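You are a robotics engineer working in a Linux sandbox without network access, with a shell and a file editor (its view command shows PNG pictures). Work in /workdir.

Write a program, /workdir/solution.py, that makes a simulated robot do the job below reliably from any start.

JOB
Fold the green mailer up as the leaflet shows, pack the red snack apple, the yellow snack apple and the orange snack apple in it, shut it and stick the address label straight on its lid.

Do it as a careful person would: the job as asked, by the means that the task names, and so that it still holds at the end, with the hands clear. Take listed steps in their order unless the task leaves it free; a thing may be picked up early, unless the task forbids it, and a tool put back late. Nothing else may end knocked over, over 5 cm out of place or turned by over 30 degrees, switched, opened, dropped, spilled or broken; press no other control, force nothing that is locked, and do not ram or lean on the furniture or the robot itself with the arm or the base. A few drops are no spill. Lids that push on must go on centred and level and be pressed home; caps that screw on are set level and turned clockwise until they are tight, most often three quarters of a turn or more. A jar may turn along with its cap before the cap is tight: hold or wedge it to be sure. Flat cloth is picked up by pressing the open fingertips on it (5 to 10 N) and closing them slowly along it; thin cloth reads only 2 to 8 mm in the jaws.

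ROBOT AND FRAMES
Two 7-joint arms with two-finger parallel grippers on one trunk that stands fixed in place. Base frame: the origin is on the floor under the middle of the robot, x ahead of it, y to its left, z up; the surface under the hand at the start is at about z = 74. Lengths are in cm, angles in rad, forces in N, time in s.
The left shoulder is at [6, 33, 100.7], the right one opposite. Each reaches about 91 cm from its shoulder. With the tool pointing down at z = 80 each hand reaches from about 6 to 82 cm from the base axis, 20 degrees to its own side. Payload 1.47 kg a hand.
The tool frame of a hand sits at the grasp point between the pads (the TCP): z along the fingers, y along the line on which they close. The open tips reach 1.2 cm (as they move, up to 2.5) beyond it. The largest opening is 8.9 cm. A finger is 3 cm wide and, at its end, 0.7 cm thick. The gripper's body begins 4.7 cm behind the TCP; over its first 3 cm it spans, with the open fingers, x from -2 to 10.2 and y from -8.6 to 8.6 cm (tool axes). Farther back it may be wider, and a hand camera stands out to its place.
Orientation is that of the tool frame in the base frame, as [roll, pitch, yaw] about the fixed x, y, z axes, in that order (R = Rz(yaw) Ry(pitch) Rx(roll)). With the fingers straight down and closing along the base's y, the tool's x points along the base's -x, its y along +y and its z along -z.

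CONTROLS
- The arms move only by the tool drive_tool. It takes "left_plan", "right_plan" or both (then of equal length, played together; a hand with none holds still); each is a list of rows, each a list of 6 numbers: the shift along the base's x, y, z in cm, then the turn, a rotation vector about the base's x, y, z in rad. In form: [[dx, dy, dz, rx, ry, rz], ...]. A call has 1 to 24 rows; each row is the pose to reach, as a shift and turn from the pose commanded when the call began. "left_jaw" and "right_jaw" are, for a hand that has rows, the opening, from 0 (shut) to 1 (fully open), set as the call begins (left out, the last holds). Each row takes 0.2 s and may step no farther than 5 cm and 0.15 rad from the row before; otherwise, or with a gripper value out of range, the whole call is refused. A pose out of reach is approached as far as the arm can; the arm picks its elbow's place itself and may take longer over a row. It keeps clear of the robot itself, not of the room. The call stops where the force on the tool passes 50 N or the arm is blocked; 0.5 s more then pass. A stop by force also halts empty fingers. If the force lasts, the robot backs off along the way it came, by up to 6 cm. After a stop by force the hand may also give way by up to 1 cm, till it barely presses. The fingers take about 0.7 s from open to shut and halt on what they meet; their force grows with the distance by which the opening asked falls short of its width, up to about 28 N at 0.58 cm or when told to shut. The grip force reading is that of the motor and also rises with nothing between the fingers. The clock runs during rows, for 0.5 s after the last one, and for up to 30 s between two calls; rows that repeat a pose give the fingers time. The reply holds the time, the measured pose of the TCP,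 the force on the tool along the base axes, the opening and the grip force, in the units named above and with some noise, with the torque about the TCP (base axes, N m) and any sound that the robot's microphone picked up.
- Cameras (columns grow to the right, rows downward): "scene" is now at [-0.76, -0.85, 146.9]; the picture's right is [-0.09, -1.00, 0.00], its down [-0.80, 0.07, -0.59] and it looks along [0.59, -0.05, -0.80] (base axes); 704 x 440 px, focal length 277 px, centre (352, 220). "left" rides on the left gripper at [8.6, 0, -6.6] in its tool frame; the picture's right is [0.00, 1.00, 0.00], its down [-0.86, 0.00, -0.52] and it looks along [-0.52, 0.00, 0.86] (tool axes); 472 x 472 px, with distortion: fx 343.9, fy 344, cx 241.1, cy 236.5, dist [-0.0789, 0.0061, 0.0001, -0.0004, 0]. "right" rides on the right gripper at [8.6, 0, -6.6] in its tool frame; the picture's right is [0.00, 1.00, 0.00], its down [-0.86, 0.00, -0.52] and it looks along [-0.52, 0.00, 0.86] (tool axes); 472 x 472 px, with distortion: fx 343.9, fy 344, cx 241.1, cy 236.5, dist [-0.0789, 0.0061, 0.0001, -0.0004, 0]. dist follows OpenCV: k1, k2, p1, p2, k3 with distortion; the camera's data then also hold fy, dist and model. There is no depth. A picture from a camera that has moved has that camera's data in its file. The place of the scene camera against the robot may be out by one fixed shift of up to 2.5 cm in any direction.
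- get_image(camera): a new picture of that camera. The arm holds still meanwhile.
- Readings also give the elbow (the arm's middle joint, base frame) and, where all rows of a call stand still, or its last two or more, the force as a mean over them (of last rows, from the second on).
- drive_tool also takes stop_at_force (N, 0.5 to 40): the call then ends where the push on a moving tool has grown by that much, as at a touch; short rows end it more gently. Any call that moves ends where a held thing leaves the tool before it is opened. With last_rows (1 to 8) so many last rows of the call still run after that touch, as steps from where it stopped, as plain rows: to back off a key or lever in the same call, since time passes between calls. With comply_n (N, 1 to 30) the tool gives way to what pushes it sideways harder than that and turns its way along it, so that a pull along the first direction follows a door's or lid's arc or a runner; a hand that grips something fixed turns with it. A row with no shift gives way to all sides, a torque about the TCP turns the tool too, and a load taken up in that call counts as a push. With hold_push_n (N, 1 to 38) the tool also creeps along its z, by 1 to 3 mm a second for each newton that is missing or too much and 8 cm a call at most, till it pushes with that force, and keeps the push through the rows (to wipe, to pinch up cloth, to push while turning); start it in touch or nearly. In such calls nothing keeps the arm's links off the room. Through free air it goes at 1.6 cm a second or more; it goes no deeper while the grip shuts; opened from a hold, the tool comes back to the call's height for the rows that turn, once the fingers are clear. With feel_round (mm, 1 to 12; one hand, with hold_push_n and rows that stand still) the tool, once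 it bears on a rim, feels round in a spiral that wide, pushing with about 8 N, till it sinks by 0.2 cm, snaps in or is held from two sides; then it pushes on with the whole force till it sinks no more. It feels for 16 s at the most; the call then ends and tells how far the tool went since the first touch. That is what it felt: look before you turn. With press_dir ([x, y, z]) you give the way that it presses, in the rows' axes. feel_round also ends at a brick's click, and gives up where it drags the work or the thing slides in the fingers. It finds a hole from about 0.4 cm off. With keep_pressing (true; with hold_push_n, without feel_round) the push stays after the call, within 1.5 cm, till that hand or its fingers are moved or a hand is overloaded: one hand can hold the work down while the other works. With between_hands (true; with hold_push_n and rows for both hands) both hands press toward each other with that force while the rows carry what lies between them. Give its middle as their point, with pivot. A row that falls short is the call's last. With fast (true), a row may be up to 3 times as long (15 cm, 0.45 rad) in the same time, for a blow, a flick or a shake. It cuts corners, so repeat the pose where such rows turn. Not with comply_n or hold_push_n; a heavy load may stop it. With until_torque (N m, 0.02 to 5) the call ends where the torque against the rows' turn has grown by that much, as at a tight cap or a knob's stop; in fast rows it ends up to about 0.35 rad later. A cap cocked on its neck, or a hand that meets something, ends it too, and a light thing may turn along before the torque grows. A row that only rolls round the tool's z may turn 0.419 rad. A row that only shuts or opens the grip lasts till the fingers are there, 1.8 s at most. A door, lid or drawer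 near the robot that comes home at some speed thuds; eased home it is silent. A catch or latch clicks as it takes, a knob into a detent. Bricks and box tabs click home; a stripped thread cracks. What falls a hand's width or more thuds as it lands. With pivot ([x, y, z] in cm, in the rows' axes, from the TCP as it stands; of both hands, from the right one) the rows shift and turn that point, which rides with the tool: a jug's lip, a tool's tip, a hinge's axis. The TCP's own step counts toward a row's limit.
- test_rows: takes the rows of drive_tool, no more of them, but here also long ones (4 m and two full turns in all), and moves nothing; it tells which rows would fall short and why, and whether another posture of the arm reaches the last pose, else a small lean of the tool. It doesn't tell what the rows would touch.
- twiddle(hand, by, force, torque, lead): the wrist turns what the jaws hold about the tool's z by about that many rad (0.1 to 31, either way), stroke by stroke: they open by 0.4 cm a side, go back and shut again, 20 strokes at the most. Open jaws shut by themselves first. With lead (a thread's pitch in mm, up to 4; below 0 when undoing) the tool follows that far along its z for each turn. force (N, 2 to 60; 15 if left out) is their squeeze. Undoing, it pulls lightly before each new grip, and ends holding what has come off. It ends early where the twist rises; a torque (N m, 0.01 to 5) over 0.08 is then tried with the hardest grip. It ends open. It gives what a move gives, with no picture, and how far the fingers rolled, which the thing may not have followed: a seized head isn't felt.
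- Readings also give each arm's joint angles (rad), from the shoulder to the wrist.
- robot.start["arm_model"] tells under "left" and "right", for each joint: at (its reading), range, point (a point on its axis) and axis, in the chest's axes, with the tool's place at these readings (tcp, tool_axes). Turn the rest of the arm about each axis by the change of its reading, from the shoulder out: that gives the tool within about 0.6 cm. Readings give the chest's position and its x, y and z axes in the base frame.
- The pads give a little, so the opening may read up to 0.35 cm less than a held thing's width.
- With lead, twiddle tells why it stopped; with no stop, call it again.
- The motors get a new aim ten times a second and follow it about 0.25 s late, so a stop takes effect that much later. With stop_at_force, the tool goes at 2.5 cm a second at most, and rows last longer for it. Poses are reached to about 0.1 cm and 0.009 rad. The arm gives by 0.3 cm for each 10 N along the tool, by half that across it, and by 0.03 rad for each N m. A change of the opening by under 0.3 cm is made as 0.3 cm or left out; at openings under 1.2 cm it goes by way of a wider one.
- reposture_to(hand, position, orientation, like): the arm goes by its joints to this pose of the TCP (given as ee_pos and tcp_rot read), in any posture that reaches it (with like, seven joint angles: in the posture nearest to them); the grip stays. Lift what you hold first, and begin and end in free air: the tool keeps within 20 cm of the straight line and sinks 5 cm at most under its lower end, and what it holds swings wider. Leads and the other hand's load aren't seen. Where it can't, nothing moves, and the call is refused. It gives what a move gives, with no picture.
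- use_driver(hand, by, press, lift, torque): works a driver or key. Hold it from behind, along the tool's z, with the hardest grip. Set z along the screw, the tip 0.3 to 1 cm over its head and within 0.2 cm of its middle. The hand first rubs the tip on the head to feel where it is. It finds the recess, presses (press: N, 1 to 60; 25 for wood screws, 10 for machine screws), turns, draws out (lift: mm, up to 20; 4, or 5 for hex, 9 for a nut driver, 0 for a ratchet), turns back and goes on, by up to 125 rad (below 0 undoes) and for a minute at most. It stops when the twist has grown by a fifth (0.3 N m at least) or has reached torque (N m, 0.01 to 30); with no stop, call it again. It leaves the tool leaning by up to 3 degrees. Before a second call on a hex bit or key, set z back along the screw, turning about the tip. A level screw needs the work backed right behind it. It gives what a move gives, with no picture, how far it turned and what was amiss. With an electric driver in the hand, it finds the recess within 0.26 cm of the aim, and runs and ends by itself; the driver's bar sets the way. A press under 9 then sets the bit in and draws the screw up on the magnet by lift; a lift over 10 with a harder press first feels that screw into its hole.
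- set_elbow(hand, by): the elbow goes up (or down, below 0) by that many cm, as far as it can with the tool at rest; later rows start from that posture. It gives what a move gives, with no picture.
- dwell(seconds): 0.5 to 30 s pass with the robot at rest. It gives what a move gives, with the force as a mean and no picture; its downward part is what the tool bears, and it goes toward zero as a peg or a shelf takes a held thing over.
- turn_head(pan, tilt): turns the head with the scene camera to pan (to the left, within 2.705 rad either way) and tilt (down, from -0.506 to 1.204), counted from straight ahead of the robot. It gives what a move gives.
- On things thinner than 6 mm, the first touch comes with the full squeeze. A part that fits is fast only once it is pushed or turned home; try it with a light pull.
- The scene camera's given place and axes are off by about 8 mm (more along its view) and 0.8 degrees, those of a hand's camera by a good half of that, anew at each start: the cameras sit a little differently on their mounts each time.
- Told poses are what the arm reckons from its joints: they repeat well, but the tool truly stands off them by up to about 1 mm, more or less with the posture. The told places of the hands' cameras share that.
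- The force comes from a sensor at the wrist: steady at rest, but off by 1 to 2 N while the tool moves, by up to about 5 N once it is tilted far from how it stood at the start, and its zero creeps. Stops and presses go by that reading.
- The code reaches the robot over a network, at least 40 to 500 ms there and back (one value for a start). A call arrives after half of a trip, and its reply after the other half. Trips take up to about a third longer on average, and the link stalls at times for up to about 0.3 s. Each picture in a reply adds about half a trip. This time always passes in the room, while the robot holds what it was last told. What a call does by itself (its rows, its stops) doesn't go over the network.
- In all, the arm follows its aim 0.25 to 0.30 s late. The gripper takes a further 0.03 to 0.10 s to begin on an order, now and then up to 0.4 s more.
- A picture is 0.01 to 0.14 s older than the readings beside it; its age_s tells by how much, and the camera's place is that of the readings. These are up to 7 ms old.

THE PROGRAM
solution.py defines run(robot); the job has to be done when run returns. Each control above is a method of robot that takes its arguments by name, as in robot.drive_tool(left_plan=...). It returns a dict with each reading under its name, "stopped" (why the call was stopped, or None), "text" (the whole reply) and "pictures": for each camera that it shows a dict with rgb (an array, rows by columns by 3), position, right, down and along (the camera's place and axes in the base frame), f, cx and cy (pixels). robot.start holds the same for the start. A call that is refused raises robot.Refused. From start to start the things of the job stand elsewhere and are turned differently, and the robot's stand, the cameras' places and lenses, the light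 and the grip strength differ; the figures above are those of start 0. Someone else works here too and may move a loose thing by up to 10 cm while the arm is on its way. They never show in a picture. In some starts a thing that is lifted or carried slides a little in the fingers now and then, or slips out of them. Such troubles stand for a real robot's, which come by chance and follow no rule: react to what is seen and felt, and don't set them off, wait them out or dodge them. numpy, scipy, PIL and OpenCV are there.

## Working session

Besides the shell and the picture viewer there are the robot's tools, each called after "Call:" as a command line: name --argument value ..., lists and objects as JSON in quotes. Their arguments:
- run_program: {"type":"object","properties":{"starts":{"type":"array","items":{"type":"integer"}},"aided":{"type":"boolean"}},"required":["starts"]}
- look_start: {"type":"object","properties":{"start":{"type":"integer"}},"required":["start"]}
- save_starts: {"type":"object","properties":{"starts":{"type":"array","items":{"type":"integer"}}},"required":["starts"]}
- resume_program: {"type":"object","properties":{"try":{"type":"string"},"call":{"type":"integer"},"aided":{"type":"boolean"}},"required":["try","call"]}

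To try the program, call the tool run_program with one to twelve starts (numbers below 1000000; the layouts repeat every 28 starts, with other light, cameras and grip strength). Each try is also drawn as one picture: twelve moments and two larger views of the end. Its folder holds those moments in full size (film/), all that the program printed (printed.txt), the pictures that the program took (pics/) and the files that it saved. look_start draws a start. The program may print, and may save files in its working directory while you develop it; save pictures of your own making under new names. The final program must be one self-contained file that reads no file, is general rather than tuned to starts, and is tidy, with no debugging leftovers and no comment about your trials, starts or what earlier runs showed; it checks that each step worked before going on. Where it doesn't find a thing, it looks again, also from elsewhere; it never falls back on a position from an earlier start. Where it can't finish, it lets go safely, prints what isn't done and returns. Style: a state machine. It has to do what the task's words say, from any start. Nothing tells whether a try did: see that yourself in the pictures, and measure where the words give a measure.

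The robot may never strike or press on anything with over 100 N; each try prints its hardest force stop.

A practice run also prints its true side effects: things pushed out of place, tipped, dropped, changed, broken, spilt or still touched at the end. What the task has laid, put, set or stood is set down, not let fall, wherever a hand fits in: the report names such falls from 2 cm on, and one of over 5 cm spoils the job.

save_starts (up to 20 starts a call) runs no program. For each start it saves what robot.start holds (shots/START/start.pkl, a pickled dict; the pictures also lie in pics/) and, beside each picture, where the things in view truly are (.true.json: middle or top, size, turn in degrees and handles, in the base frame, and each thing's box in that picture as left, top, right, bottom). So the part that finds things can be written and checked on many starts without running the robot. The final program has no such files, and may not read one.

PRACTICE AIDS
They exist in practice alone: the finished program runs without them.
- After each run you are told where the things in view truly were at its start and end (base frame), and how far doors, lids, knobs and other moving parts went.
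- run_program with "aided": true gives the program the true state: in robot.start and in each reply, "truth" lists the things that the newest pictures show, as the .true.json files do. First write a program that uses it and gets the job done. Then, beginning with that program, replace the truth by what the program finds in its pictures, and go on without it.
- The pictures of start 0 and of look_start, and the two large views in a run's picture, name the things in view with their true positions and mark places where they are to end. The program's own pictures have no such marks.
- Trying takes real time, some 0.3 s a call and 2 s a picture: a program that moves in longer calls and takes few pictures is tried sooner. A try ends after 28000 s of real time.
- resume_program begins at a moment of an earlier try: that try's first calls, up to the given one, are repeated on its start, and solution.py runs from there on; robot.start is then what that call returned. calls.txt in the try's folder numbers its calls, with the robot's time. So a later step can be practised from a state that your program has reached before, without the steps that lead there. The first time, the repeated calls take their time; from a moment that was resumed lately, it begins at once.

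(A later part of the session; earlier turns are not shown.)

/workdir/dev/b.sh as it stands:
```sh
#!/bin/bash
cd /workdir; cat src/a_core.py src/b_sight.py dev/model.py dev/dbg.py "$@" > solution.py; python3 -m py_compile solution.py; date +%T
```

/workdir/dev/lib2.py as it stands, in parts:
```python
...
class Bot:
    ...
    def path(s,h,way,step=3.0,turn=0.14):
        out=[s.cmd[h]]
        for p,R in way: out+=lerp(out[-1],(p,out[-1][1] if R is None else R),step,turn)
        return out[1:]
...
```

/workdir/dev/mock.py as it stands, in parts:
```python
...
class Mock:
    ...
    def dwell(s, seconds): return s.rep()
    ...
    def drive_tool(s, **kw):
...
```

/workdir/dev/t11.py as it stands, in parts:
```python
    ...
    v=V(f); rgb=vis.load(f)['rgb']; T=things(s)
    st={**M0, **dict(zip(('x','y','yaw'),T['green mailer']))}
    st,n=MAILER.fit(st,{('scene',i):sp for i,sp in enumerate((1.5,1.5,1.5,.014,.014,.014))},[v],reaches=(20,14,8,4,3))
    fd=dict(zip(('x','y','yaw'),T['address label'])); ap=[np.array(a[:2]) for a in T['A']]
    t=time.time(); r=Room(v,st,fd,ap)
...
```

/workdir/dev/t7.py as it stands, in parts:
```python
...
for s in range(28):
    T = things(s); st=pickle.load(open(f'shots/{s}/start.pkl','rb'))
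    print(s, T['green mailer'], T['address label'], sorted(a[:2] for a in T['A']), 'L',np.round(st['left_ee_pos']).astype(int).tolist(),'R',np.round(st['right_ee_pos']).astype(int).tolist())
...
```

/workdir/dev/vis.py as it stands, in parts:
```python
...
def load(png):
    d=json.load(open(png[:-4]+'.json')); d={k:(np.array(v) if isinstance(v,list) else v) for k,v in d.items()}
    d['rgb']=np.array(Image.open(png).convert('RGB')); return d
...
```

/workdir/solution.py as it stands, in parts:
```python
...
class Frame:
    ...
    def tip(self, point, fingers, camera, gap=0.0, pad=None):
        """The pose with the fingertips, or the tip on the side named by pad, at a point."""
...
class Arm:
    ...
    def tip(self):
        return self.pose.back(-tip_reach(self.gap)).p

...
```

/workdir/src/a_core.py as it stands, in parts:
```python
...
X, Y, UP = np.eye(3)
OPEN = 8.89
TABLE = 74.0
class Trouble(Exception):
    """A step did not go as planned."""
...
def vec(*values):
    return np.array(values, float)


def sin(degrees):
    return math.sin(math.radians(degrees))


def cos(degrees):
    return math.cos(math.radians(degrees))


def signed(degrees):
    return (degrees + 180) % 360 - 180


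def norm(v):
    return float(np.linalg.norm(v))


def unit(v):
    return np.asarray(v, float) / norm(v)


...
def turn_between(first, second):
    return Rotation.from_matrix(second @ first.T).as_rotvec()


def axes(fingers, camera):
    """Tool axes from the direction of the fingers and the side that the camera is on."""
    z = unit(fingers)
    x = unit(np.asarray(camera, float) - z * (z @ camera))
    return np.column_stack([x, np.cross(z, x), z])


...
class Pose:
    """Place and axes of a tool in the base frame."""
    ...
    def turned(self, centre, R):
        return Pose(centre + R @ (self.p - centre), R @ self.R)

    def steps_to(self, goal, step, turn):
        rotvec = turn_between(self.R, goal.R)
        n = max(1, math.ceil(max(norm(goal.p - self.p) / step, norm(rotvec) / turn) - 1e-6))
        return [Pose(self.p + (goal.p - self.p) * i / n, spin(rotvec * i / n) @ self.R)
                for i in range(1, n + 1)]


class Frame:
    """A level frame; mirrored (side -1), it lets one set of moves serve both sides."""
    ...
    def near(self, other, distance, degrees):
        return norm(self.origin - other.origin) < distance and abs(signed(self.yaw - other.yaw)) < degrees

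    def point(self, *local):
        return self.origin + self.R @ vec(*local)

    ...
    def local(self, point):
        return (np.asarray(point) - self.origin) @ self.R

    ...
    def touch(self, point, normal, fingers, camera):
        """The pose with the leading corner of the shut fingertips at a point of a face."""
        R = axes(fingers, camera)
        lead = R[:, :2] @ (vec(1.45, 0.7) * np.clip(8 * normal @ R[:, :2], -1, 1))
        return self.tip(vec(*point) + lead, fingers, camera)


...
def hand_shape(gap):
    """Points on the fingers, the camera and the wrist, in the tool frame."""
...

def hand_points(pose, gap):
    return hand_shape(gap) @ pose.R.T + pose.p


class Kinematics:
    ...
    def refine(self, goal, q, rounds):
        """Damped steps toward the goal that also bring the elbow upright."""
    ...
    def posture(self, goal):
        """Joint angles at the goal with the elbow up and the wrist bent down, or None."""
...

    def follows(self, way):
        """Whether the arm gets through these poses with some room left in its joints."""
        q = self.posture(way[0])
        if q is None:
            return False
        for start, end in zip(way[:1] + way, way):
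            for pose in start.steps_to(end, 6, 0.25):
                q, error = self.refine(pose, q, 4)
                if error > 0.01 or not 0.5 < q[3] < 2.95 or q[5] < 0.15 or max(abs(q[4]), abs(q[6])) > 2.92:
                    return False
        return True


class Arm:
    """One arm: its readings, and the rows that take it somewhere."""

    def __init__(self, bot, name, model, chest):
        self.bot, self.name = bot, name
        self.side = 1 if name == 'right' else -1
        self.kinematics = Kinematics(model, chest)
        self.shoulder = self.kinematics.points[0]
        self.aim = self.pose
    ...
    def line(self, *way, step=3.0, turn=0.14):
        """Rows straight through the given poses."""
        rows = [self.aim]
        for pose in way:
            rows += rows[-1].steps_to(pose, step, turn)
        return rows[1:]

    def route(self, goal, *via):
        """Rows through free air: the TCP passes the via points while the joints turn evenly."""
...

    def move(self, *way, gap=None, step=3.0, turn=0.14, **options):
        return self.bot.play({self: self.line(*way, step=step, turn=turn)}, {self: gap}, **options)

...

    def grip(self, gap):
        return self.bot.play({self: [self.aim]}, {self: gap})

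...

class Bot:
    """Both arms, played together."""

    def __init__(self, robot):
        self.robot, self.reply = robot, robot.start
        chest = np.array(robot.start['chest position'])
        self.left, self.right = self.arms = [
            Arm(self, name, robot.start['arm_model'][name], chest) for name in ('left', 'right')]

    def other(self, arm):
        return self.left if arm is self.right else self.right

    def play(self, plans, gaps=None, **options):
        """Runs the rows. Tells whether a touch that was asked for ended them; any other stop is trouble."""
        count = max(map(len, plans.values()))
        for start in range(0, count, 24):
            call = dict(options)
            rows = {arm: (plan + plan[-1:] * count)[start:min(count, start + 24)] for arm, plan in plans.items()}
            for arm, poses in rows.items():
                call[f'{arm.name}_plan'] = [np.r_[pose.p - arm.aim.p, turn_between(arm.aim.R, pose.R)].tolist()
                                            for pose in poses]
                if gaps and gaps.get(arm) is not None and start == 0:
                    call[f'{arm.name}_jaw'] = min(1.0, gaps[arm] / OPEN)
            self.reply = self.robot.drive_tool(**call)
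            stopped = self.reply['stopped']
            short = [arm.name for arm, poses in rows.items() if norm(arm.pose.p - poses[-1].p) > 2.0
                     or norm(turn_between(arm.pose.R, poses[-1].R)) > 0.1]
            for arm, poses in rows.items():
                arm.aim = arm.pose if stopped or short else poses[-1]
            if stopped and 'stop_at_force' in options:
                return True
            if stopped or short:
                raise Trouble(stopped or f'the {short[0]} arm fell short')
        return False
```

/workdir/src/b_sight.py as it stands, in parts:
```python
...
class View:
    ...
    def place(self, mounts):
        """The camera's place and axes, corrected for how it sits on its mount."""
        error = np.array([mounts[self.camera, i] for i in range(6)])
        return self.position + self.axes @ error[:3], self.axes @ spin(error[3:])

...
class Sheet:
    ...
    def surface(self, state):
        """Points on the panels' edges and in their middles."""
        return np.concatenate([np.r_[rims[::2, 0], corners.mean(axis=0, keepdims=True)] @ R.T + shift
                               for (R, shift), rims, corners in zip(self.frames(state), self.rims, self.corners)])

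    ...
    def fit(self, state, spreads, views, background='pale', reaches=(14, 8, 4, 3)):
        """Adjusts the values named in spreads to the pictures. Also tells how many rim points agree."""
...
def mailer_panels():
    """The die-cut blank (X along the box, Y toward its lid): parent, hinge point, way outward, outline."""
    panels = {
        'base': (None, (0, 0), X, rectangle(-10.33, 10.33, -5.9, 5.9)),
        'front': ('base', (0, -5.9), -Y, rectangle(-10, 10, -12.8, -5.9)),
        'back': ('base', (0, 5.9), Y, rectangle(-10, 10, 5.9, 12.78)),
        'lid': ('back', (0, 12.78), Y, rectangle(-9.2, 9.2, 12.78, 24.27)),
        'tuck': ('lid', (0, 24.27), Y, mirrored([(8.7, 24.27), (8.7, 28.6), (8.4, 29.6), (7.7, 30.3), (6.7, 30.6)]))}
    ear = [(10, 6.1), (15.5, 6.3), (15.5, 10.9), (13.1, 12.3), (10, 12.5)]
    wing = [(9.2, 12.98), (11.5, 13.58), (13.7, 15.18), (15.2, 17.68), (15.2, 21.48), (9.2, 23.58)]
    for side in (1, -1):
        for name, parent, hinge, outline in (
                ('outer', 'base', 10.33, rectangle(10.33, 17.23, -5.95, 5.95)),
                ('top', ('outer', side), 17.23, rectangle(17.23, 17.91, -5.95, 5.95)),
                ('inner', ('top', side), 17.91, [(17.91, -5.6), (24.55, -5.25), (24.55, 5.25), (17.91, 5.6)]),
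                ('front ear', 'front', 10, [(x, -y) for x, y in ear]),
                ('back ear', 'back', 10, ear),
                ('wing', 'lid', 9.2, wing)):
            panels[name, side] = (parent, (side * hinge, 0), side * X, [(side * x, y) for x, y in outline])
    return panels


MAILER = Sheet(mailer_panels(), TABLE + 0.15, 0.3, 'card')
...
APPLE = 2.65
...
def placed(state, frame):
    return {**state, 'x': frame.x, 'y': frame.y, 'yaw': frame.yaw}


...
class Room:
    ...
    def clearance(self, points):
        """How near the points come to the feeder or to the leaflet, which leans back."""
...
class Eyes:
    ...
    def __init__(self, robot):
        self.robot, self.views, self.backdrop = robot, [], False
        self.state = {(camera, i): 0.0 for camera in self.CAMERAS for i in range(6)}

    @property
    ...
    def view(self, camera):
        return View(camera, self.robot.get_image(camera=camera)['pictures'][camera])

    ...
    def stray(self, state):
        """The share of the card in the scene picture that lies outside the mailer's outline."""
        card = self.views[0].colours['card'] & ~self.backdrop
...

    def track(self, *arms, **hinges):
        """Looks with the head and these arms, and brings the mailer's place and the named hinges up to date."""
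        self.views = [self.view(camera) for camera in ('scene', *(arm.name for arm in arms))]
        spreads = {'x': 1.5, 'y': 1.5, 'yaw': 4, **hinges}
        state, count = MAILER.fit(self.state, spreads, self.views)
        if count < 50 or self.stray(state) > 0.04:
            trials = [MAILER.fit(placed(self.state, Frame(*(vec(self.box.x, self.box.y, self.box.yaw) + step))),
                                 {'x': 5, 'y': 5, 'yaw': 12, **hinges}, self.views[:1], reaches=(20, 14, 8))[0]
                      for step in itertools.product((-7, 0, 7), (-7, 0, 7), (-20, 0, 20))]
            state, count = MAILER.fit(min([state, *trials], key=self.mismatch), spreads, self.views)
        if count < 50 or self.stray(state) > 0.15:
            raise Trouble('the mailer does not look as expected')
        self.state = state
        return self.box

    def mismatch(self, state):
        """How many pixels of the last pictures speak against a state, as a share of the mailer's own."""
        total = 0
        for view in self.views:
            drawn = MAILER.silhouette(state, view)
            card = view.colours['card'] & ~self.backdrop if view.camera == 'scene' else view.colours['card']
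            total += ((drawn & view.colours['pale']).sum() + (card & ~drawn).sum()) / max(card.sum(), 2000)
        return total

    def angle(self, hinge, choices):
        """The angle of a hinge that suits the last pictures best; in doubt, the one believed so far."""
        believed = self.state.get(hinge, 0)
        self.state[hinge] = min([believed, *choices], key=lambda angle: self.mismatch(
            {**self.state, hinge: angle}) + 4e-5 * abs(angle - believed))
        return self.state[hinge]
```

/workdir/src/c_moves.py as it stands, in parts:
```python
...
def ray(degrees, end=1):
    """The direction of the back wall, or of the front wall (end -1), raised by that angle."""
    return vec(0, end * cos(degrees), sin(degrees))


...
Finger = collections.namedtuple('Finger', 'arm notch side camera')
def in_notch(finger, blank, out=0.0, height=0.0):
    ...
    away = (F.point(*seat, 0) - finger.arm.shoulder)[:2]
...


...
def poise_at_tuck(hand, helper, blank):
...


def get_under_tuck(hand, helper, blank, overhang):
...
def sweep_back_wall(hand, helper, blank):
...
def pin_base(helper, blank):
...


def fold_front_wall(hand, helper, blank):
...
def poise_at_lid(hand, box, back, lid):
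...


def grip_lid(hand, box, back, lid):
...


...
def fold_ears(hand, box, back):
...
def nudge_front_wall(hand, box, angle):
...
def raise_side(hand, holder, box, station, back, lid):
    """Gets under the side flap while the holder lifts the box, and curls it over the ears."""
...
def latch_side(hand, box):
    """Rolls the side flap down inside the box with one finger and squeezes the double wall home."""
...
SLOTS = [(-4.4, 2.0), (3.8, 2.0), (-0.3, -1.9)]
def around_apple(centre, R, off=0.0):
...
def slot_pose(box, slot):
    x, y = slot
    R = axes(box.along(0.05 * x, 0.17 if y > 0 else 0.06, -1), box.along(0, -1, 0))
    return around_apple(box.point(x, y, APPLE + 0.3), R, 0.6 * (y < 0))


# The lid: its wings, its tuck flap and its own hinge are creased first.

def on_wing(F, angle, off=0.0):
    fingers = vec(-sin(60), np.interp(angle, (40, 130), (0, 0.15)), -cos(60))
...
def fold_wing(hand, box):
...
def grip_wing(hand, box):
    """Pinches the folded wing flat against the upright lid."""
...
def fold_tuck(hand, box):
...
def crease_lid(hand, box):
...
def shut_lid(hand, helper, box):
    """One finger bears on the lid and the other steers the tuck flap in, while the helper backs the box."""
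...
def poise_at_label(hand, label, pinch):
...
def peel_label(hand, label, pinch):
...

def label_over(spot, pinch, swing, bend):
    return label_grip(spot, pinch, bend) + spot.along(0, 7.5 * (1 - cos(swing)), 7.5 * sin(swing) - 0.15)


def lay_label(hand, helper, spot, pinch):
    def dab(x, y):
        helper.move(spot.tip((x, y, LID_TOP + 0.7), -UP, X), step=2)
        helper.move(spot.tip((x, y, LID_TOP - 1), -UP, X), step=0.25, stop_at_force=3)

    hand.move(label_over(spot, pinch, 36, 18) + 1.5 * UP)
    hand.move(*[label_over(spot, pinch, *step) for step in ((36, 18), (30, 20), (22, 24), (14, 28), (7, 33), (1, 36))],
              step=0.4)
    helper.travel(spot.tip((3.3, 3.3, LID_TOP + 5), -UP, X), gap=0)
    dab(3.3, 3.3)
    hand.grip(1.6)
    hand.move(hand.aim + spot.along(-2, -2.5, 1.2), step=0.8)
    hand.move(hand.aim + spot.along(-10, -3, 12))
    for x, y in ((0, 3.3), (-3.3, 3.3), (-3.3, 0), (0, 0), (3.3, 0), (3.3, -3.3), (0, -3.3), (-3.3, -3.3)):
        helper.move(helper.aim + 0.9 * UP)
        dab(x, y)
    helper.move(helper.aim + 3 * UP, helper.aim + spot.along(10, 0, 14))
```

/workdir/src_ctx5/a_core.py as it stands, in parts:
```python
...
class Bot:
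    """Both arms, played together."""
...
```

```bash
cd /workdir && cp -r src src_ctx6 && python3 - <<'E'
import re
p='src/a_core.py'; s=open(p).read()
old=s[s.index("    def follows(self, way):"):s.index("class Arm:")]
new='''    def passes(self, way):
        """How many of these poses the arm gets through, with some room left in its joints."""
        q = self.posture(way[0])
        if q is None:
            return 0
        for count, (start, end) in enumerate(zip(way[:1] + way, way)):
            for pose in start.steps_to(end, 6, 0.25):
                q, error = self.refine(pose, q, 4)
                if error > 0.01 or not 0.5 < q[3] < 2.95 or q[5] < 0.15 or max(abs(q[4]), abs(q[6])) > 2.92:
                    return count
        return len(way)

    def follows(self, way):
        return self.passes(way) == len(way)


'''
s=s.replace(old,new)
old=s[s.index("    def move(self, *way, gap=None"):s.index("    def grip(self, gap):")]
new='''    def free_route(self, goal, *via, gap=None):
        """The route to a goal, or a detour where that would brush against something."""
        def room(poses):
            return self.bot.clearance(self, np.concatenate(
                [hand_points(pose, max(self.gap, gap or 0)) for pose in poses]))

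        start, end = self.aim.p, goal.p
        outward = -self.side * Y
        shifts = [size * unit(way) for size in (6, 12, 18) for way in (UP, outward, -X, UP + outward, outward - X)]
        detours = [via] + [detour for shift in shifts
                           for detour in ([(start + end) / 2 + shift], [start + shift, end + shift])]
        enough, routes = min(2.5, room([self.aim, goal]) - 0.3), []
        for detour in detours:
            rows = self.route(goal, *detour)
            if not routes or room(rows) > room(routes[-1]) and self.kinematics.follows(rows[1:-1] or rows):
                routes.append(rows)
            if room(routes[-1]) >= enough:
                break
        return routes[-1]

    def move(self, *way, gap=None, step=3.0, turn=0.14, **options):
        return self.bot.play({self: self.line(*way, step=step, turn=turn)}, {self: gap}, **options)

    def travel(self, goal, *via, gap=None):
        self.bot.travel({self: self.free_route(goal, *via, gap=gap)}, gap)

'''
s=s.replace(old,new)
s=s.replace('''def hand_points(pose, gap):
    return hand_shape(gap) @ pose.R.T + pose.p''','''def hand_points(pose, gap):
    return hand_shape(round(gap, 1)) @ pose.R.T + pose.p''')
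old=s[s.index("class Bot:"):]
new='''class Bot:
    """Both arms, played together."""

    def __init__(self, robot, clearance):
        self.robot, self.reply, self.clearance, self.clicks = robot, robot.start, clearance, 0
        chest = np.array(robot.start['chest position'])
        self.left, self.right = self.arms = [
            Arm(self, name, robot.start['arm_model'][name], chest) for name in ('left', 'right')]

    def other(self, arm):
        return self.left if arm is self.right else self.right

    def play(self, plans, gaps=None, **options):
        """Runs the rows. Tells whether a touch that was asked for ended them; any other stop is trouble."""
        count = max(map(len, plans.values()))
        for start in range(0, count, 24):
            call = dict(options)
            rows = {arm: (plan + plan[-1:] * count)[start:min(count, start + 24)] for arm, plan in plans.items()}
            for arm, poses in rows.items():
                call[f'{arm.name}_plan'] = [np.r_[pose.p - arm.aim.p, turn_between(arm.aim.R, pose.R)].tolist()
                                            for pose in poses]
                if gaps and gaps.get(arm) is not None and start == 0:
                    call[f'{arm.name}_jaw'] = min(1.0, gaps[arm] / OPEN)
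            self.reply = self.robot.drive_tool(**call)
            self.clicks += self.reply['text'].partition('heard:')[2].split('\\n')[0].count('click')
            stopped = self.reply['stopped']
            short = [arm.name for arm, poses in rows.items() if norm(arm.pose.p - poses[-1].p) > 2.0
                     or norm(turn_between(arm.pose.R, poses[-1].R)) > 0.1]
            for arm in self.arms if stopped else rows:
                arm.aim = arm.pose if stopped or short else rows[arm][-1]
            if stopped and 'stop_at_force' in options:
                return True
            if stopped or short:
                raise Trouble(stopped or f'the {short[0]} arm fell short')
        return False

    def travel(self, plans, gap=None):
        """Runs rows through free air, and there makes up for what stops have shifted the arms' aims."""
        self.play(plans, dict.fromkeys(plans, gap))
        if any(norm(arm.pose.p - arm.aim.p) > 0.15 for arm in plans):
            self.reply = self.robot.dwell(seconds=0.5)
            for arm in plans:
                arm.aim = arm.pose
'''
s=s.replace(old,new)
open(p,'w').write(s)

p='src/b_sight.py'; s=open(p).read()
s=s.replace('''        self.state = {(camera, i): 0.0 for camera in self.CAMERAS for i in range(6)}
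''','''        self.state = dict.fromkeys([*MAILER.panels, *itertools.product(self.CAMERAS, range(6))], 0.0)
''')
old=s[s.index("    def track(self, *arms, **hinges):"):s.index("    def mismatch(self, state):")]
new='''    def track(self, arms, loose=(), shapes=({},)):
        """Looks with the head and these arms. Finds the mailer's place, the likeliest shape and the loose hinges."""
        self.views = [self.view(camera) for camera in ('scene', *(arm.name for arm in arms))]
        spreads = {'x': 1.5, 'y': 1.5, 'yaw': 4, **dict.fromkeys(loose, 6)}

        def likeliest(state):
            fits = [MAILER.fit({**state, **shape}, spreads, self.views) for shape in shapes]
            return min(fits, key=lambda fit: self.mismatch(fit[0]) - 0.004 * (fit is fits[0]))

        state, count = likeliest(self.state)
        if count < 50 or self.stray(state) > 0.04:
            trials = [MAILER.fit({**state, 'x': self.box.x + dx, 'y': self.box.y + dy, 'yaw': self.box.yaw + turn},
                                 {'x': 5, 'y': 5, 'yaw': 12}, self.views[:1], reaches=(20, 14, 8))[0]
                      for dx, dy, turn in itertools.product((-7, 0, 7), (-7, 0, 7), (-20, 0, 20))]
            state, count = likeliest(min([state, *trials], key=self.mismatch))
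        if count < 50 or self.stray(state) > 0.15:
            raise Trouble('the mailer does not look as expected')
        self.state = state
        return self.box

'''
s=s.replace(old,new)
s=s[:s.index("    def angle(self, hinge, choices):")].rstrip()+'\n'
open(p,'w').write(s)
E
cat > src/d_plan.py <<'E'


# ---------------------------------------------------------------- planning
# The shapes are the angles at which the hinges come to rest after each piece of work.

BACK_UP = {'back': 54}
FRONT_UP = {'front': 92, ('front ear', 1): -41, ('front ear', -1): -41}
TUCK_CREASED = {'tuck': 57}
LID_CREASED = {'lid': 28, ('wing', 1): 103}
SHUT = {'lid': 91, 'tuck': 88}
PIVOT = vec(0, 7, 0)
MARGIN = 1.0


def ears_in(side):
    return {('front ear', side): 92, ('back ear', side): 95, 'front': 82}


def flap(side, outer, top, inner):
    return {('outer', side): outer, ('top', side): top, ('inner', side): inner}


def raised(side):
    return flap(side, 50, 52, 7)


def latched(side):
    return {**flap(side, 90, 81, 99), 'back': 88, 'front': 88}


def aside(arm):
    """Out of the way of the work and of the head's view."""
    return Pose((16, -55 * arm.side, 100), axes(-UP, vec(0.6, 0.8 * arm.side, 0)))


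def apart(first, second):
    return cKDTree(first).query(second)[0].min()


def viewpoint(arm, room, target, heading, height):
    """A pose from which the hand's camera looks down at a target from about that side, or None."""
    for drop, turn in itertools.product((0, 4, 8), (0, 20, -20, 40, -40)):
        side = vec(cos(heading + turn), sin(heading + turn), 0) * vec(1, -arm.side, 0)
        pose = Pose(target + (height - drop) * (UP + 0.6 * side) - 4.6 * side, axes(-UP, side))
        if room.clearance(hand_points(pose, OPEN)) > 5 and arm.kinematics.follows([pose]):
            return pose
    return None


class Understudy:
    """Stands in for an arm while work is rehearsed, and notes where the hand would go."""

    force = np.zeros(3)

    def __init__(self, arm):
        self.side, self.kinematics = arm.side, arm.kinematics
        self.aim, self.gap, self.ways, self.points = None, 0.0, [], []

    def travel(self, goal, *via, gap=None):
        self.aim = goal
        self.ways.append([])
        self.move(goal, gap=gap)

    def move(self, *way, gap=None, **options):
        self.grip(gap)
        for pose in way:
            self.points += [hand_points(step, self.gap) for step in self.aim.steps_to(pose, 2, 0.2)]
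            self.ways[-1].append(pose)
            self.aim = pose

    def grip(self, gap):
        self.gap = self.gap if gap is None else gap

    def press(self, pose, force):
        self.move(pose)

    def bear(self, force):
        pass


class Rehearsal:
    """The room and the reach that a piece of work takes, wherever the mailer lies."""

    def __init__(self, work, hand, other, shape):
        self.hand, self.arms, box = hand, [Understudy(hand), Understudy(other)], Frame(0, 0, 0)
        work(*self.arms, box)
        self.mailer = box.local(MAILER.surface(placed(shape, box)))
        points = box.local(np.concatenate([points for arm in self.arms for points in arm.points]))
        self.points = np.r_[self.mailer, np.unique((points * 1.5).round(), axis=0) / 1.5]

    def footprint(self, box):
        return self.points @ box.R.T + box.origin

    def within_reach(self, box):
        return all(arm.kinematics.follows([pose.turned(TABLE * UP, box.R) + vec(box.x, box.y, 0) for pose in way])
                   for arm in self.arms for way in arm.ways)


def holding(work, back):
    """The work of one hand, together with the other one's hold on the lid."""
    def both(hand, holder, box):
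        poise_at_lid(holder, box, back, 0)
        grip_lid(holder, box, back, 0)
        work(hand, holder, box)
    return both


def back_wall_work(hand, helper, blank):
    poise_at_tuck(hand, helper, blank)
    get_under_tuck(hand, helper, blank, 4.8)
    sweep_back_wall(hand, helper, blank)


def front_wall_work(hand, helper, blank):
    pin_base(helper, blank)
    fold_front_wall(hand, helper, blank)


def ear_work(hand, holder, box):
    fold_ears(hand, box, BACK_UP['back'])


def flap_work(hand, holder, box):
    nudge_front_wall(hand, box, 86)
    raise_side(hand, holder, box, box, 60, 0)


def latch_work(hand, holder, box):
    latch_side(hand, box)


def packing_work(hand, holder, box):
    for slot in SLOTS:
        hand.travel(over_slot(box, slot), gap=OPEN)
        hand.move(slot_pose(box, slot))


def closing_work(hand, other, box):
    fold_wing(hand, box)
    grip_wing(hand, box)
    fold_wing(other, box)
    fold_tuck(other, box)
    crease_lid(hand, box)
    shut_lid(hand, other, box)


def label_work(pinch):
    def work(hand, other, box):
        closing_work(hand, other, box)
        lay_label(other, hand, label_spot(box), pinch)
    return work


class Plan:
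    """Where the mailer is to lie for each stage, so that the arms reach it and touch nothing else."""

    def __init__(self, bot, room, blank):
        self.bot, self.room, self.stations, self.hands, self.zones = bot, room, {}, {}, {'slide': None}
        left, right = bot.arms
        self.last, self.shape = None, {}
        self.add('back wall', self.edge_places(), (back_wall_work, right, 0), (back_wall_work, left, 6))
        self.shape.update(BACK_UP)
        self.add('front wall', self.edge_places(), (front_wall_work, left, 0), (front_wall_work, right, 3))
        self.shape.update(FRONT_UP)
        for hand in (right, left):
            self.add(f'{hand.name} ears', self.work_places(hand), (holding(ear_work, 54), hand, 0))
            self.shape.update(ears_in(hand.side))
        for hand in (left, right):
            self.add(f'{hand.name} flap', self.work_places(hand), (holding(flap_work, self.shape['back']), hand, 0))
            self.shape.update(raised(hand.side), back=88)
            self.add(f'{hand.name} latch', self.work_places(hand), (holding(latch_work, 88), hand, 0))
            self.shape.update(latched(hand.side))
        self.add('pack', self.work_places(right), (holding(packing_work, 88), right, 0))
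        self.pinch = self.label_pinch(room.feeder)
        self.add('close', self.work_places(None), (holding(label_work(self.pinch), 88), right, 0))
        self.plan_slide(blank)

    def edge_places(self):
        """Places with the front wall beyond the table's edge, each with how ill it suits."""
        return [(Frame(self.room.edge(y) + inset, y, -90), 0.3 * abs(y) + 2 * abs(inset - 8))
                for y in range(-34, 9, 2) for inset in (8, 7, 6, 5)]

    def work_places(self, hand):
        middle = -4.5 + 4.5 * hand.side if hand else -5
        nearest = self.room.edge(0) + 7.5
        return [(Frame(x, y, yaw), 0.6 * abs(x - 48) + 0.2 * abs(y - middle) + 0.4 * abs(yaw + 90))
                for x in sorted({max(x, nearest) for x in (39, 42, 45, 48, 51, 54)})
                for y in range(-40, 11, 2) for yaw in (-90, -100, -80, -110, -70)]

    def add(self, stage, places, *ways):
        """Picks the best place, and the best of the ways to do a stage: its work, its hand and a handicap."""
        choices = []
        for work, hand, handicap in ways:
            rehearsal = Rehearsal(work, hand, self.bot.other(hand), self.shape)
            for box, cost in places:
                room = self.room.clearance(rehearsal.footprint(box))
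                if room >= MARGIN:
                    shift = 0 if self.last is None or box.near(self.last, 0.1, 0.1) else 2
                    choices.append((handicap + cost + shift + 2 * max(0, 2.5 - room), rehearsal, box))
        for _, rehearsal, box in sorted(choices, key=lambda choice: choice[0]):
            way = [frame.point(0, 0, 0) + rehearsal.mailer @ frame.R.T for frame in blend(self.last or box, box)]
            if self.room.clearance(np.concatenate(way)) >= MARGIN / 2 and rehearsal.within_reach(box):
                self.stations[stage], self.hands[stage], self.last = box, rehearsal.hand, box
                self.zones[stage] = low_part(np.concatenate([rehearsal.footprint(box), *way]))
                return
        raise Trouble(f'there is no room for the {stage}')

    def label_pinch(self, label):
        for pinch in itertools.starmap(Pinch, itertools.product((55, 45, 35, 65), (-1, 1))):
            hand = Understudy(self.bot.left)
            poise_at_label(hand, label, pinch)
            peel_label(hand, label, pinch)
            if hand.kinematics.follows(hand.ways[0]):
                return pinch
        raise Trouble('the label is out of reach')

    def plan_slide(self, blank):
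        """Finds strokes that bring the flat blank to the table's edge: straight, or turned in a free place."""
        goal, flat = self.stations['back wall'], MAILER.surface({'x': 0, 'y': 0, 'yaw': 0}) - TABLE * UP
        turn, edge = signed(goal.yaw - blank.yaw), self.room.edge(0)
        ways = []
        for yaw in [blank.yaw + turn] + [blank.yaw + turn - math.copysign(360, turn)] * (abs(turn) > 110):
            end = Frame(goal.x, goal.y, yaw)
            ways.append(blend(blank, end))
            for x, y in itertools.product(np.arange(edge + 8, edge + 33, 3), range(-30, 13, 3)):
                ways.append(blend(blank, around(x, y, blank.yaw), around(x, y, yaw), end))
        enough = min(MARGIN, self.room.clearance(flat @ blank.R.T + blank.origin) - 0.2)
        for way in sorted(ways, key=len):
            swept = np.concatenate([flat @ frame.R.T + frame.origin for frame in way])
            if self.room.clearance(swept) >= enough and (strokes := self.strokes_along(way)):
                hands = [hand_points(in_notch(finger, frame, 1), 0)
                         for fingers, frames in strokes for finger in fingers for frame in frames]
                self.strokes, self.zones['slide'] = strokes, low_part(np.concatenate([swept, *hands]))
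                return
        raise Trouble('there is no room to turn the blank')

    def strokes_along(self, way):
        """Splits a way into stretches, each with a pair of fingers that can steer the blank along it."""
        strokes = []
        while len(way) > 1:
            lasts = functools.cache(functools.partial(self.steers, way))
            pairs = [[Finger(arm, *notch, camera * notch[1]) for arm, notch, camera in zip(arms, cage, cameras)]
                     for cage in CAGES for arms in itertools.permutations(self.bot.arms)
                     for cameras in itertools.product((1, -1), repeat=2)]
            count, fingers = 0, None
            for pair in pairs:
                if count < len(way) and min(map(lasts, pair)) > count:
                    clear = leading(hands_apart(pair, frame) for frame in way[:min(map(lasts, pair))])
                    count, fingers = max((count, fingers), (clear, pair), key=lambda choice: choice[0])
            if count < min(4, len(way)):
                return None
            strokes.append((fingers, way[:count]))
            way = way[count - 1:]
        return strokes

    def steers(self, way, finger):
        """For how many frames of a way a finger can stay in its notch, and leave it."""
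        clear = leading(min(self.room.clearance(hand_points(in_notch(finger, frame, out), 0)) for out in (0, 1))
                        >= MARGIN / 2 for frame in way)
        return clear and finger.arm.kinematics.passes([in_notch(finger, frame, 0.6, 5) for frame in way[:clear]])

    def free_stages(self, apple, stage):
        """For how many stages from this one on an apple is out of the way."""
        stages = list(self.zones)
        return leading(self.zones[name].query(apple)[0] > APPLE + 1.5 for name in stages[stages.index(stage):])


def leading(checks):
    return sum(1 for _ in itertools.takewhile(bool, checks))


def low_part(points):
    """What would meet an apple on the table, seen from above."""
    return cKDTree(points[points[:, 2] < TABLE + 2 * APPLE + 1.5, :2])


def around(x, y, yaw):
    """The blank's frame with the middle of the sheet at a point."""
    return Frame(*Frame(x, y, yaw).point(*-PIVOT)[:2], yaw)


def blend(*frames):
    """Small steps through these frames, turning about the middle of the sheet."""
    way = [frames[0]]
    for start, end in zip(frames, frames[1:]):
        first, last = (vec(*frame.point(*PIVOT)[:2], frame.yaw) for frame in (start, end))
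        count = math.ceil(max(norm((last - first)[:2]) / 1.5, abs(last[2] - first[2]) / 4, 1e-3))
        way += [around(*step) for step in np.linspace(first, last, count + 1)[1:]]
    return way


def hands_apart(fingers, blank):
    """Whether the hands, and the arms seen from above, keep clear of each other."""
    poses = [in_notch(finger, blank) for finger in fingers]
    arms = [np.linspace(finger.arm.shoulder, pose.p, 15)[:, :2] for finger, pose in zip(fingers, poses)]
    return apart(*arms) > 17 and apart(*(hand_points(pose, 0) for pose in poses)) > 8
E
python3 - <<'E'
p='/workdir/src/c_moves.py'; s=open(p).read()
s=s.replace('''    return around_apple(box.point(x, y, APPLE + 0.3), R, 0.6 * (y < 0))
''','''    return around_apple(box.point(x, y, APPLE + 0.3), R, 0.6 * (y < 0))


def over_slot(box, slot):
    return Pose(box.point(slot[0], -5, 14), slot_pose(box, slot).R)
''')
s=s.replace('''def label_over(spot, pinch, swing, bend):''','''def label_spot(box):
    return Frame(*box.point(2, 0.15, 0)[:2], box.yaw)


def label_over(spot, pinch, swing, bend):''')
s=s.replace('''    hand.move(label_over(spot, pinch, 36, 18) + 1.5 * UP)
''','''    hand.travel(label_over(spot, pinch, 36, 18) + 6 * UP)
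    hand.move(label_over(spot, pinch, 36, 18) + 1.5 * UP)
''')
open(p,'w').write(s)
E
cat > dev/rooms.py <<'E'
# synthetic rooms for the offline mock: from dev/rooms.pkl with the hand-polluted ones mended
import pickle, numpy as np, cv2
RAW = pickle.load(open('/workdir/dev/rooms.pkl', 'rb'))
EDGE = {14: 32, 24: 27}; RIGHT = {14: -75, 17: -70, 18: -75, 24: -65}
def make(S, s):
    Room = S['Room']; line, right, mask, T = RAW[s]
    r = Room.__new__(Room); edge = EDGE.get(s, round(line[1]))
    r.line = np.array([0, edge - 0.1]); r.right = RIGHT.get(s, right); r.feeder = S['Frame'](*T['address label'])
    P = Room.POINTS
    ys = P[0, :, 1][mask[(P[:, 0, 0] > edge + 46) & (P[:, 0, 0] < edge + 50)].any(axis=0)]
    top = min(ys.max() if len(ys) else -15, -5)
    leaflet = ((P[..., 0] > edge + 41) & (P[..., 1] < top) & (P[..., 1] > top - 42)).astype(np.uint8)
    o, i = (cv2.distanceTransform(m, cv2.DIST_L2, 5) for m in (1 - leaflet, leaflet))
    r.to_leaflet = Room.CELL * (o - i) + Room.BLUR; r.top = top
    return r, T
E
cat > dev/p1.py <<'E'
import sys, time, pickle; sys.path.insert(0, 'dev')
import rooms, numpy as np
S = {}; exec(''.join(open(f'src/{n}.py').read() for n in ('a_core', 'b_sight', 'c_moves', 'd_plan')), S)
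class R: pass
for s in map(int, sys.argv[1:]):
    r = R(); r.start = pickle.load(open(f'shots/{s}/start.pkl', 'rb'))
    bot = S['Bot'](r, None); room, T = rooms.make(S, s); t = time.time()
    try: p = S['Plan'].__new__(S['Plan']); p.__init__(bot, room, S['Frame'](*T['green mailer'])); err = ''
    except S['Trouble'] as e: err = str(e)
    print(s, f'{time.time()-t:.0f}s edge {room.edge(0):.0f} leaf {room.top:.0f} feeder', T['address label'], err, getattr(p, 'pinch', ''))
    print('   ', ' '.join(f"{k.replace('right ','R').replace('left ','L')}{p.hands[k].name[0] if 'wall' in k else ''}({b.x:.0f},{b.y:.0f}{'' if b.yaw==-90 else ','+str(b.yaw)})" for k, b in p.stations.items()))
    for f, fr in getattr(p, 'strokes', []): print('      ', [(x.arm.name[0], x.notch, x.side, x.camera) for x in f], len(fr), f'-> ({fr[-1].x:.0f},{fr[-1].y:.0f},{fr[-1].yaw:.0f})')
E
python3 dev/p1.py 7 0
```

```text
7 5s edge 32 leaf -17 feeder (60.8, 35.2, -94.0)  Pinch(heading=55, camera=-1)
    back wallr(40,-10) front walll(40,-24) Rears(48,0) Lears(48,-10) Lflap(48,-10) Llatch(48,-10) Rflap(48,-10) Rlatch(48,0) pack(48,0) close(48,-6)
       [('r', 'wing', 1, 1), ('l', 'wing', -1, -1)] 11 -> (40,-10,-90)
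0 5s edge 32 leaf -12 feeder (57.5, 27.6, -112.0)  Pinch(heading=55, camera=-1)
    back wallr(40,-10) front walll(40,-24) Rears(48,-6) Lears(48,-14) Lflap(48,-14) Llatch(48,-14) Rflap(48,0) Rlatch(48,0) pack(48,0) close(48,-6)
       [('r', 'wing', 1, 1), ('l', 'wing', -1, -1)] 6 -> (40,-10,-90)
```

```bash
cd /workdir && cat > dev/p2.py <<'E'
import sys, time, pickle; sys.path.insert(0, 'dev')
import rooms, numpy as np
np.set_printoptions(precision=2, suppress=True, linewidth=170)
exec(''.join(open(f'src/{n}.py').read() for n in ('a_core', 'b_sight', 'c_moves', 'd_plan')))
class R: pass
r = R(); r.start = pickle.load(open(f'shots/7/start.pkl', 'rb')); bot = Bot(r, None)
def why(work, hand, box):
    reh = Rehearsal(work, hand, bot.other(hand), {}); out = []
    for a in reh.arms:
        for k, way in enumerate(a.ways):
            way = [p.turned(TABLE * UP, box.R) + vec(box.x, box.y, 0) for p in way]
            q = a.kinematics.posture(way[0]); nm = 'R' if a.side > 0 else 'L'
            if q is None: out.append(f'{nm}{k}:none'); continue
            Q = []
            for s, e in zip(way[:1] + way, way):
                for p in s.steps_to(e, 6, .25): q, err = a.kinematics.refine(p, q, 4); Q.append(np.r_[q, err])
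            Q = np.array(Q); bad = []
            if Q[:, 7].max() > .01: bad.append(f'e{Q[:,7].max():.2f}')
            if Q[:, 3].max() > 2.95 or Q[:, 3].min() < .5: bad.append(f'J4 {Q[:,3].min():.2f}..{Q[:,3].max():.2f}')
            if Q[:, 5].min() < .15: bad.append(f'J6 {Q[:,5].min():.2f}')
            if np.abs(Q[:, 4]).max() > 2.92: bad.append(f'J5 {np.abs(Q[:,4]).max():.2f}')
            if np.abs(Q[:, 6]).max() > 2.92: bad.append(f'J7 {np.abs(Q[:,6]).max():.2f}')
            if bad: out.append(f'{nm}{k}[{a.kinematics.passes(way)}/{len(way)}]:' + ','.join(bad))
    return ' '.join(out) or 'ok'
if __name__ == '__main__':
  for x in (35, 40, 45, 50):
    for y in (4, 0, -6, -12, -20):
        print(x, y, '| backR', why(back_wall_work, bot.right, Frame(x, y, -90)), '| frontL', why(front_wall_work, bot.left, Frame(x, y, -90)), '| frontR', why(front_wall_work, bot.right, Frame(x, y, -90)))
E
python3 dev/p2.py
```

```text
35 4 | backR L0[1/5]:J4 2.90..2.96 L1[3/4]:J6 -0.20 | frontL L0[0/20]:e0.06,J4 2.94..3.13,J6 -0.57 L1[0/39]:J4 2.67..3.02 | frontR R0[1/20]:J6 0.08,J7 3.02
35 0 | backR L1[3/4]:J4 2.74..3.04,J6 -0.01 | frontL L0[0/20]:J4 2.73..3.00,J6 0.01,J7 2.99 | frontR R0[0/20]:J4 2.73..3.00,J6 0.01,J7 3.00
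35 -6 | backR ok | frontL L0[1/20]:J6 0.11,J7 2.97 | frontR R0:none R1[0/39]:J4 2.70..3.07
35 -12 | backR ok | frontL L0[2/20]:J6 0.15 | frontR R0:none R1:none
35 -20 | backR R0[31/44]:J7 2.93 | frontL L1[1/39]:J6 0.14 | frontR R0:none R1:none
40 4 | backR L1[3/4]:J6 -0.12 | frontL L0[0/20]:e0.09,J4 2.86..3.08,J6 -0.56 | frontR R0[1/20]:J6 0.05,J7 2.96
40 0 | backR L1[3/4]:J6 -0.06 | frontL L0[1/20]:e0.01,J6 -1.26 | frontR R0[1/20]:e0.07,J6 -1.20
40 -6 | backR L1[3/4]:J6 0.11 | frontL L0[1/20]:J6 0.08 | frontR R0[0/20]:e0.08,J4 2.91..3.13,J6 -0.60
40 -12 | backR ok | frontL L0[1/20]:J6 0.07 | frontR R0:none R1[0/39]:J4 2.64..3.02
40 -20 | backR ok | frontL L0[1/20]:J6 0.12 | frontR R0:none R1[0/39]:J4 2.68..3.05
45 4 | backR L1[0/4]:J6 -0.12 | frontL L0[0/20]:e0.13,J4 2.76..3.01,J6 -0.49 | frontR R0[1/20]:J6 -0.03,J7 2.93
45 0 | backR L1[0/4]:J6 -0.07 | frontL L0[1/20]:e0.01,J6 -0.01 | frontR R0[1/20]:e0.01,J6 -0.01
45 -6 | backR L1[3/4]:J6 0.05 | frontL L0[1/20]:J6 -0.03 | frontR R0[0/20]:e0.03,J4 2.79..3.05,J6 -0.56
45 -12 | backR L1[3/4]:J6 0.14 | frontL L0[1/20]:J6 -0.04 | frontR R0:none
45 -20 | backR ok | frontL L0[1/20]:J6 0.08 | frontR R0:none
50 4 | backR L1[0/4]:e0.17,J6 -0.15,J5 3.02 | frontL L0[0/20]:J6 -0.41 | frontR R0[1/20]:J6 -0.44
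50 0 | backR L1[0/4]:J6 -0.11 | frontL L0[0/20]:J6 -0.49 | frontR R0[0/20]:J6 -0.49
50 -6 | backR L1[0/4]:J6 -0.01 | frontL L0[1/20]:J6 -0.35 | frontR R0[0/20]:e0.02,J6 -0.43
50 -12 | backR L1[2/4]:J6 0.08 | frontL L0[1/20]:J6 -0.09 | frontR R0[0/20]:e0.02,J4 2.26..3.04,J6 -0.64,J7 3.09
50 -20 | backR R0[43/44]:e0.02,J4 0.23..2.04 | frontL L0[1/20]:J6 0.07 | frontR R0[0/20]:e0.07,J4 2.73..3.11,J6 -0.52
```

```bash
cd /workdir && grep -n "def front_wall" -A26 runs/023_start7/solution.py | tail -30; cat runs/023_start7/printed.txt | head -14 | cut -c1-200; grep -rhl "other arm" runs/*/printed.txt; grep -rh "other arm" runs/*/printed.txt | cut -c1-300
```

```text
   press [-5.2  4.6 22.9]
   press [-4.2  3.8 19.3]
   press [-3.3  2.9 15.3]
held t=60.7 l: tip=[2.63 3.38 0.87] F=[-2.8 -3.4 15.3] g=0.0
ANG held M=(39.7, 2.5, 74.1, -92.0, 0) back=57.5 front=1.2
123 t=71.7 l: tip=[2.68 3.88 0.9 ] F=[-0.2  4.5 12.1] g=0.0 r: tip=[ 3.13 -4.7   4.27] F=[ 0.5 -3.9  0.8] g=0.0
ANG  M=(40.2, 2.5, 74.1, -92.0, 0) back=55.8 front=117.6
123 later t=82.8 r: tip=[ 3.12 -4.69  4.27] F=[ 0.2 -3.5  0.5] g=0.0
110 t=84.3 r: tip=[ 3.04 -5.66  4.88] F=[ 0.4 -1.5  1.3] g=0.0
100 t=85.9 r: tip=[ 3.07 -6.53  5.09] F=[-0.3 -1.1  0.6] g=0.0
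90 t=87.5 r: tip=[ 3.05 -7.41  5.08] F=[-0.2 -1.5  0.6] g=0.0
80 t=89.1 r: tip=[ 3.02 -8.39  5.08] F=[-0.1 -0.6  0.3] g=0.0
70 t=90.7 r: tip=[ 3.12 -9.22  4.78] F=[-0.5  0.1  0.1] g=0.0
60 t=92.3 r: tip=[  3.1  -10.14   4.35] F=[-0.3 -0.1  0. ] g=0.0
runs/026_start7/printed.txt
left hand out of reach, approached as far as the arm can: row 4 (row 4: the arm would meet the other arm; short by 1.2 cm and 0.0 rad)
```

```bash
cd /workdir && tail -48 runs/023_start7/solution.py | head -34; echo ...; grep -B6 -A14 "other arm" runs/026_start7/printed.txt | cut -c1-200
```

```text
def moved(F,pose,d): return pose[0]+F.d(d),pose[1]
def pinch(F,k,t=80,x=5.0,v=4.4):
    d=A(0,-cos(t),sin(t)); p,R=F.pose(A(k*x,-5.9,0.15)+v*d,-d,k*X); return p,R
def ear(F,k,s,t,psi,out=0.0,back=0.0):
    d=A(0,s*cos(t),sin(t)); n=A(0,-s*sin(t),cos(t)); tilt=68
    e=k*X*cos(psi)+n*sin(psi); m=k*X*sin(psi)-n*cos(psi)
    z=A(-k*sin(tilt),0,-cos(tilt)); R=aim(z,UP); r=np.interp(psi,(0,90),(2.6,3.6))
    h=1.5*abs(R[:,0]@m)+0.7*abs(R[:,1]@m)
    return F.pose(A(k*10,s*5.9,0.15)+4.2*d+r*e+(0.15+h+out)*m-back*z,z,UP)
def hold(b,h,F,point,z,x,force=13):
    b.go(h,[corner(F,A(*point,0.8),z,x)])
    b.go(h,[corner(F,A(*point,0.1),z,x)],step=0.25)
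    for _ in range(3):
        miss=force-b.force(h)[2]; print('   press',b.force(h))
        if abs(miss)<4: break
        b.shift(h,-UP*np.clip(miss/35,-0.3,0.3))
def push_ears(b,h,F,walls=((-1,80),(1,58))):
    k=SIDE[h]
    for s,t in walls:
        b.travel(h,moved(F,ear(F,k,s,t,0,1.0,6),(0,0,3)))
        b.go(h,[ear(F,k,s,t,0,1.0,6),ear(F,k,s,t,0,1.0)])
        b.go(h,[ear(F,k,s,t,p) for p in range(0,91,10)]); b.say('ear90',F,*HANDS)
        b.go(h,[ear(F,k,s,t,p) for p in (100,110,120,120,120)]); b.say('ear120',F,*HANDS); b.angles('',(h,))
        b.go(h,[ear(F,k,s,t,90),ear(F,k,s,t,70,0,7)])
def run(robot):
    b=Bot(robot)
    F=Frame(39.7,2.5,-92)
    b.go('left',[corner(F,(-8,-3,2),(0.15,0.6,-0.79),-Y)])
    zl=(0.45,0.05,-1)
    b.rows({'left':b.route('left',corner(F,(1.5,3.5,3),zl,-X)),'right':b.route('right',F.pose((16,0,22),-UP,Y))},{'right':0})
    hold(b,'left',F,(1.5,3.5),zl,-X)
    b.say('held',F,'left'); F=b.frame(('right',),'held')
    b.go('right',[ramp(F,(-13.5,10)),ramp(F,(-13.5,-3)),ramp(F,(-12.55,-3))])
    b.go('right',[ramp(F,c) for c in [(-11.4,0.6),(-10,3)]+[arc(t) for t in range(55,124,6)]+[arc(123)]*3],step=0.7); b.say('123',F,*HANDS); d=b.angles('',('right',))
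...
left_wrist_force: [0.1, -0.4, -0.2]
left_moment: [0.05, 0.01, 0.01]
left_finger_gap: 3.99
left_gripper_force: 0.1
left_joint angles: [1.765, 0.745, -1.286, 1.981, -2.339, -0.922, -1.456]
left_elbow: [6.9, 11.51, 121.19]
left hand out of reach, approached as far as the arm can: row 4 (row 4: the arm would meet the other arm; short by 1.2 cm and 0.0 rad)
right_ee_pos: [35.93, -7.64, 81.11]
right_tcp_rot: [-2.962, 0.
```

```bash
cd /workdir && grep -n "def ramp" -A5 runs/023_start7/solution.py; grep -n "def arc" -A3 runs/023_start7/solution.py; cat > dev/p3.py <<'E'
exec(open('dev/p2.py').read().split("if __name__")[0])
def minJ6(hand, box, poses):
    way = poses(box.side(hand.side)); K = hand.kinematics; q = K.posture(way[-1])
    if q is None: return 'none'
    Q = []
    for p in way[::-1]: q, e = K.refine(p, q, 8); Q.append(np.r_[q, e])
    Q = np.array(Q); return f'J6 {Q[:,5].min():5.2f} J7 {np.abs(Q[:,6]).max():.1f} J5 {np.abs(Q[:,4]).max():.1f} J4 {Q[:,3].max():.2f}' + '!' * (Q[:,7].max() > .01)
for side, fwd in ((-0.25, 18), (0, 18), (0.15, 18), (0, 14)):
    f = vec(side, sin(fwd), -cos(fwd))
    print('ramp', side, fwd)
    for x in (35, 40, 50):
        print('  ', x, *[f'y{y}: ' + minJ6(bot.left, Frame(x, y, -90), lambda F: [F.tip(vec(*p) - 1.5 * axes(f, Y)[:, 0], f, Y) for p in ((3.2, -13.5, -3), (3.2, -11.4, .6), (3.2, -9, 4.5), (3.2, -3.6, 5), (3.2, -13.5, 9))]) + ' |' for y in (0, -6, -12, -20)])
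for f in ((0.25, .55, -.79), (0.0, .6, -.79), (0.45, .55, -.7), (0.15, .75, -.66), (-.2, .6, -.77)):
    print('pin', f)
    for x in (35, 40, 45, 50):
        print('  ', x, *[f'y{y}: ' + minJ6(bot.left, Frame(x, y, -90), lambda F: [F.side(1).touch((-8, -3, z), UP, f, -Y) for z in (0.3, 3, 10)]) + ' |' for y in (0, -6, -12, -20)])
E
python3 dev/p3.py
```

```text
139:def ramp(F,c,x=3.2,tilt=18):
140-    z=A(-0.25,sin(tilt),-cos(tilt)); return F.pose(A(x,*c)-1.5*aim(z,Y)[:,0],z,Y)
141-def arc(th,r=5.4): return -5.9-r*cos(th)-0.15*sin(th),0.15+r*sin(th)-0.15*cos(th)
142-def moved(F,pose,d): return pose[0]+F.d(d),pose[1]
143-def pinch(F,k,t=80,x=5.0,v=4.4):
144-    d=A(0,-cos(t),sin(t)); p,R=F.pose(A(k*x,-5.9,0.15)+v*d,-d,k*X); return p,R
141:def arc(th,r=5.4): return -5.9-r*cos(th)-0.15*sin(th),0.15+r*sin(th)-0.15*cos(th)
142-def moved(F,pose,d): return pose[0]+F.d(d),pose[1]
143-def pinch(F,k,t=80,x=5.0,v=4.4):
144-    d=A(0,-cos(t),sin(t)); p,R=F.pose(A(k*x,-5.9,0.15)+v*d,-d,k*X); return p,R
ramp -0.25 18Traceback (most recent call last):
  File "/workdir/dev/p3.py", line 12, in <module>
    print('  ', x, *[f'y{y}: ' + minJ6(bot.left, Frame(x, y, -90), lambda F: [F.tip(vec(*p) - 1.5 * axes(f, Y)[:, 0], f, Y) for p in ((3.2, -13.5, -3), (3.2, -11.4, .6), (3.2, -9, 4.5), (3.2, -3.6, 5), (3.2, -13.5, 9))]) + ' |' for y in (0, -6, -12, -20)])
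                                 ~~~~~^^^^^^^^^^^^^^^^^^^^^^^^^^^^^^^^^^^^^^^^^^^^^^^^^^^^^^^^^^^^^^^^^^^^^^^^^^^^^^^^^^^^^^^^^^^^^^^^^^^^^^^^^^^^^^^^^^^^^^^^^^^^^^^^^^^^^^^^^^^^^^^^^^^^^^^^^^^^^^^^^^^^^^^^^^^^^^^^^^^^^^
  File "/workdir/dev/p3.py", line 7, in minJ6
    Q = np.array(Q); return f'J6 {Q[:,5].min():5.2f} J7 {np.abs(Q[:,6]).max():.1f} J5 {np.abs(Q[:,4]).max():.1f} J4 {Q[:,3].max():.2f}' + '!' * (Q[:,7].max() > .01)
                                                                                                                                          ~~~~^~~~~~~~~~~~~~~~~~~~~~
TypeError: can't multiply sequence by non-int of type 'numpy.bool'
```

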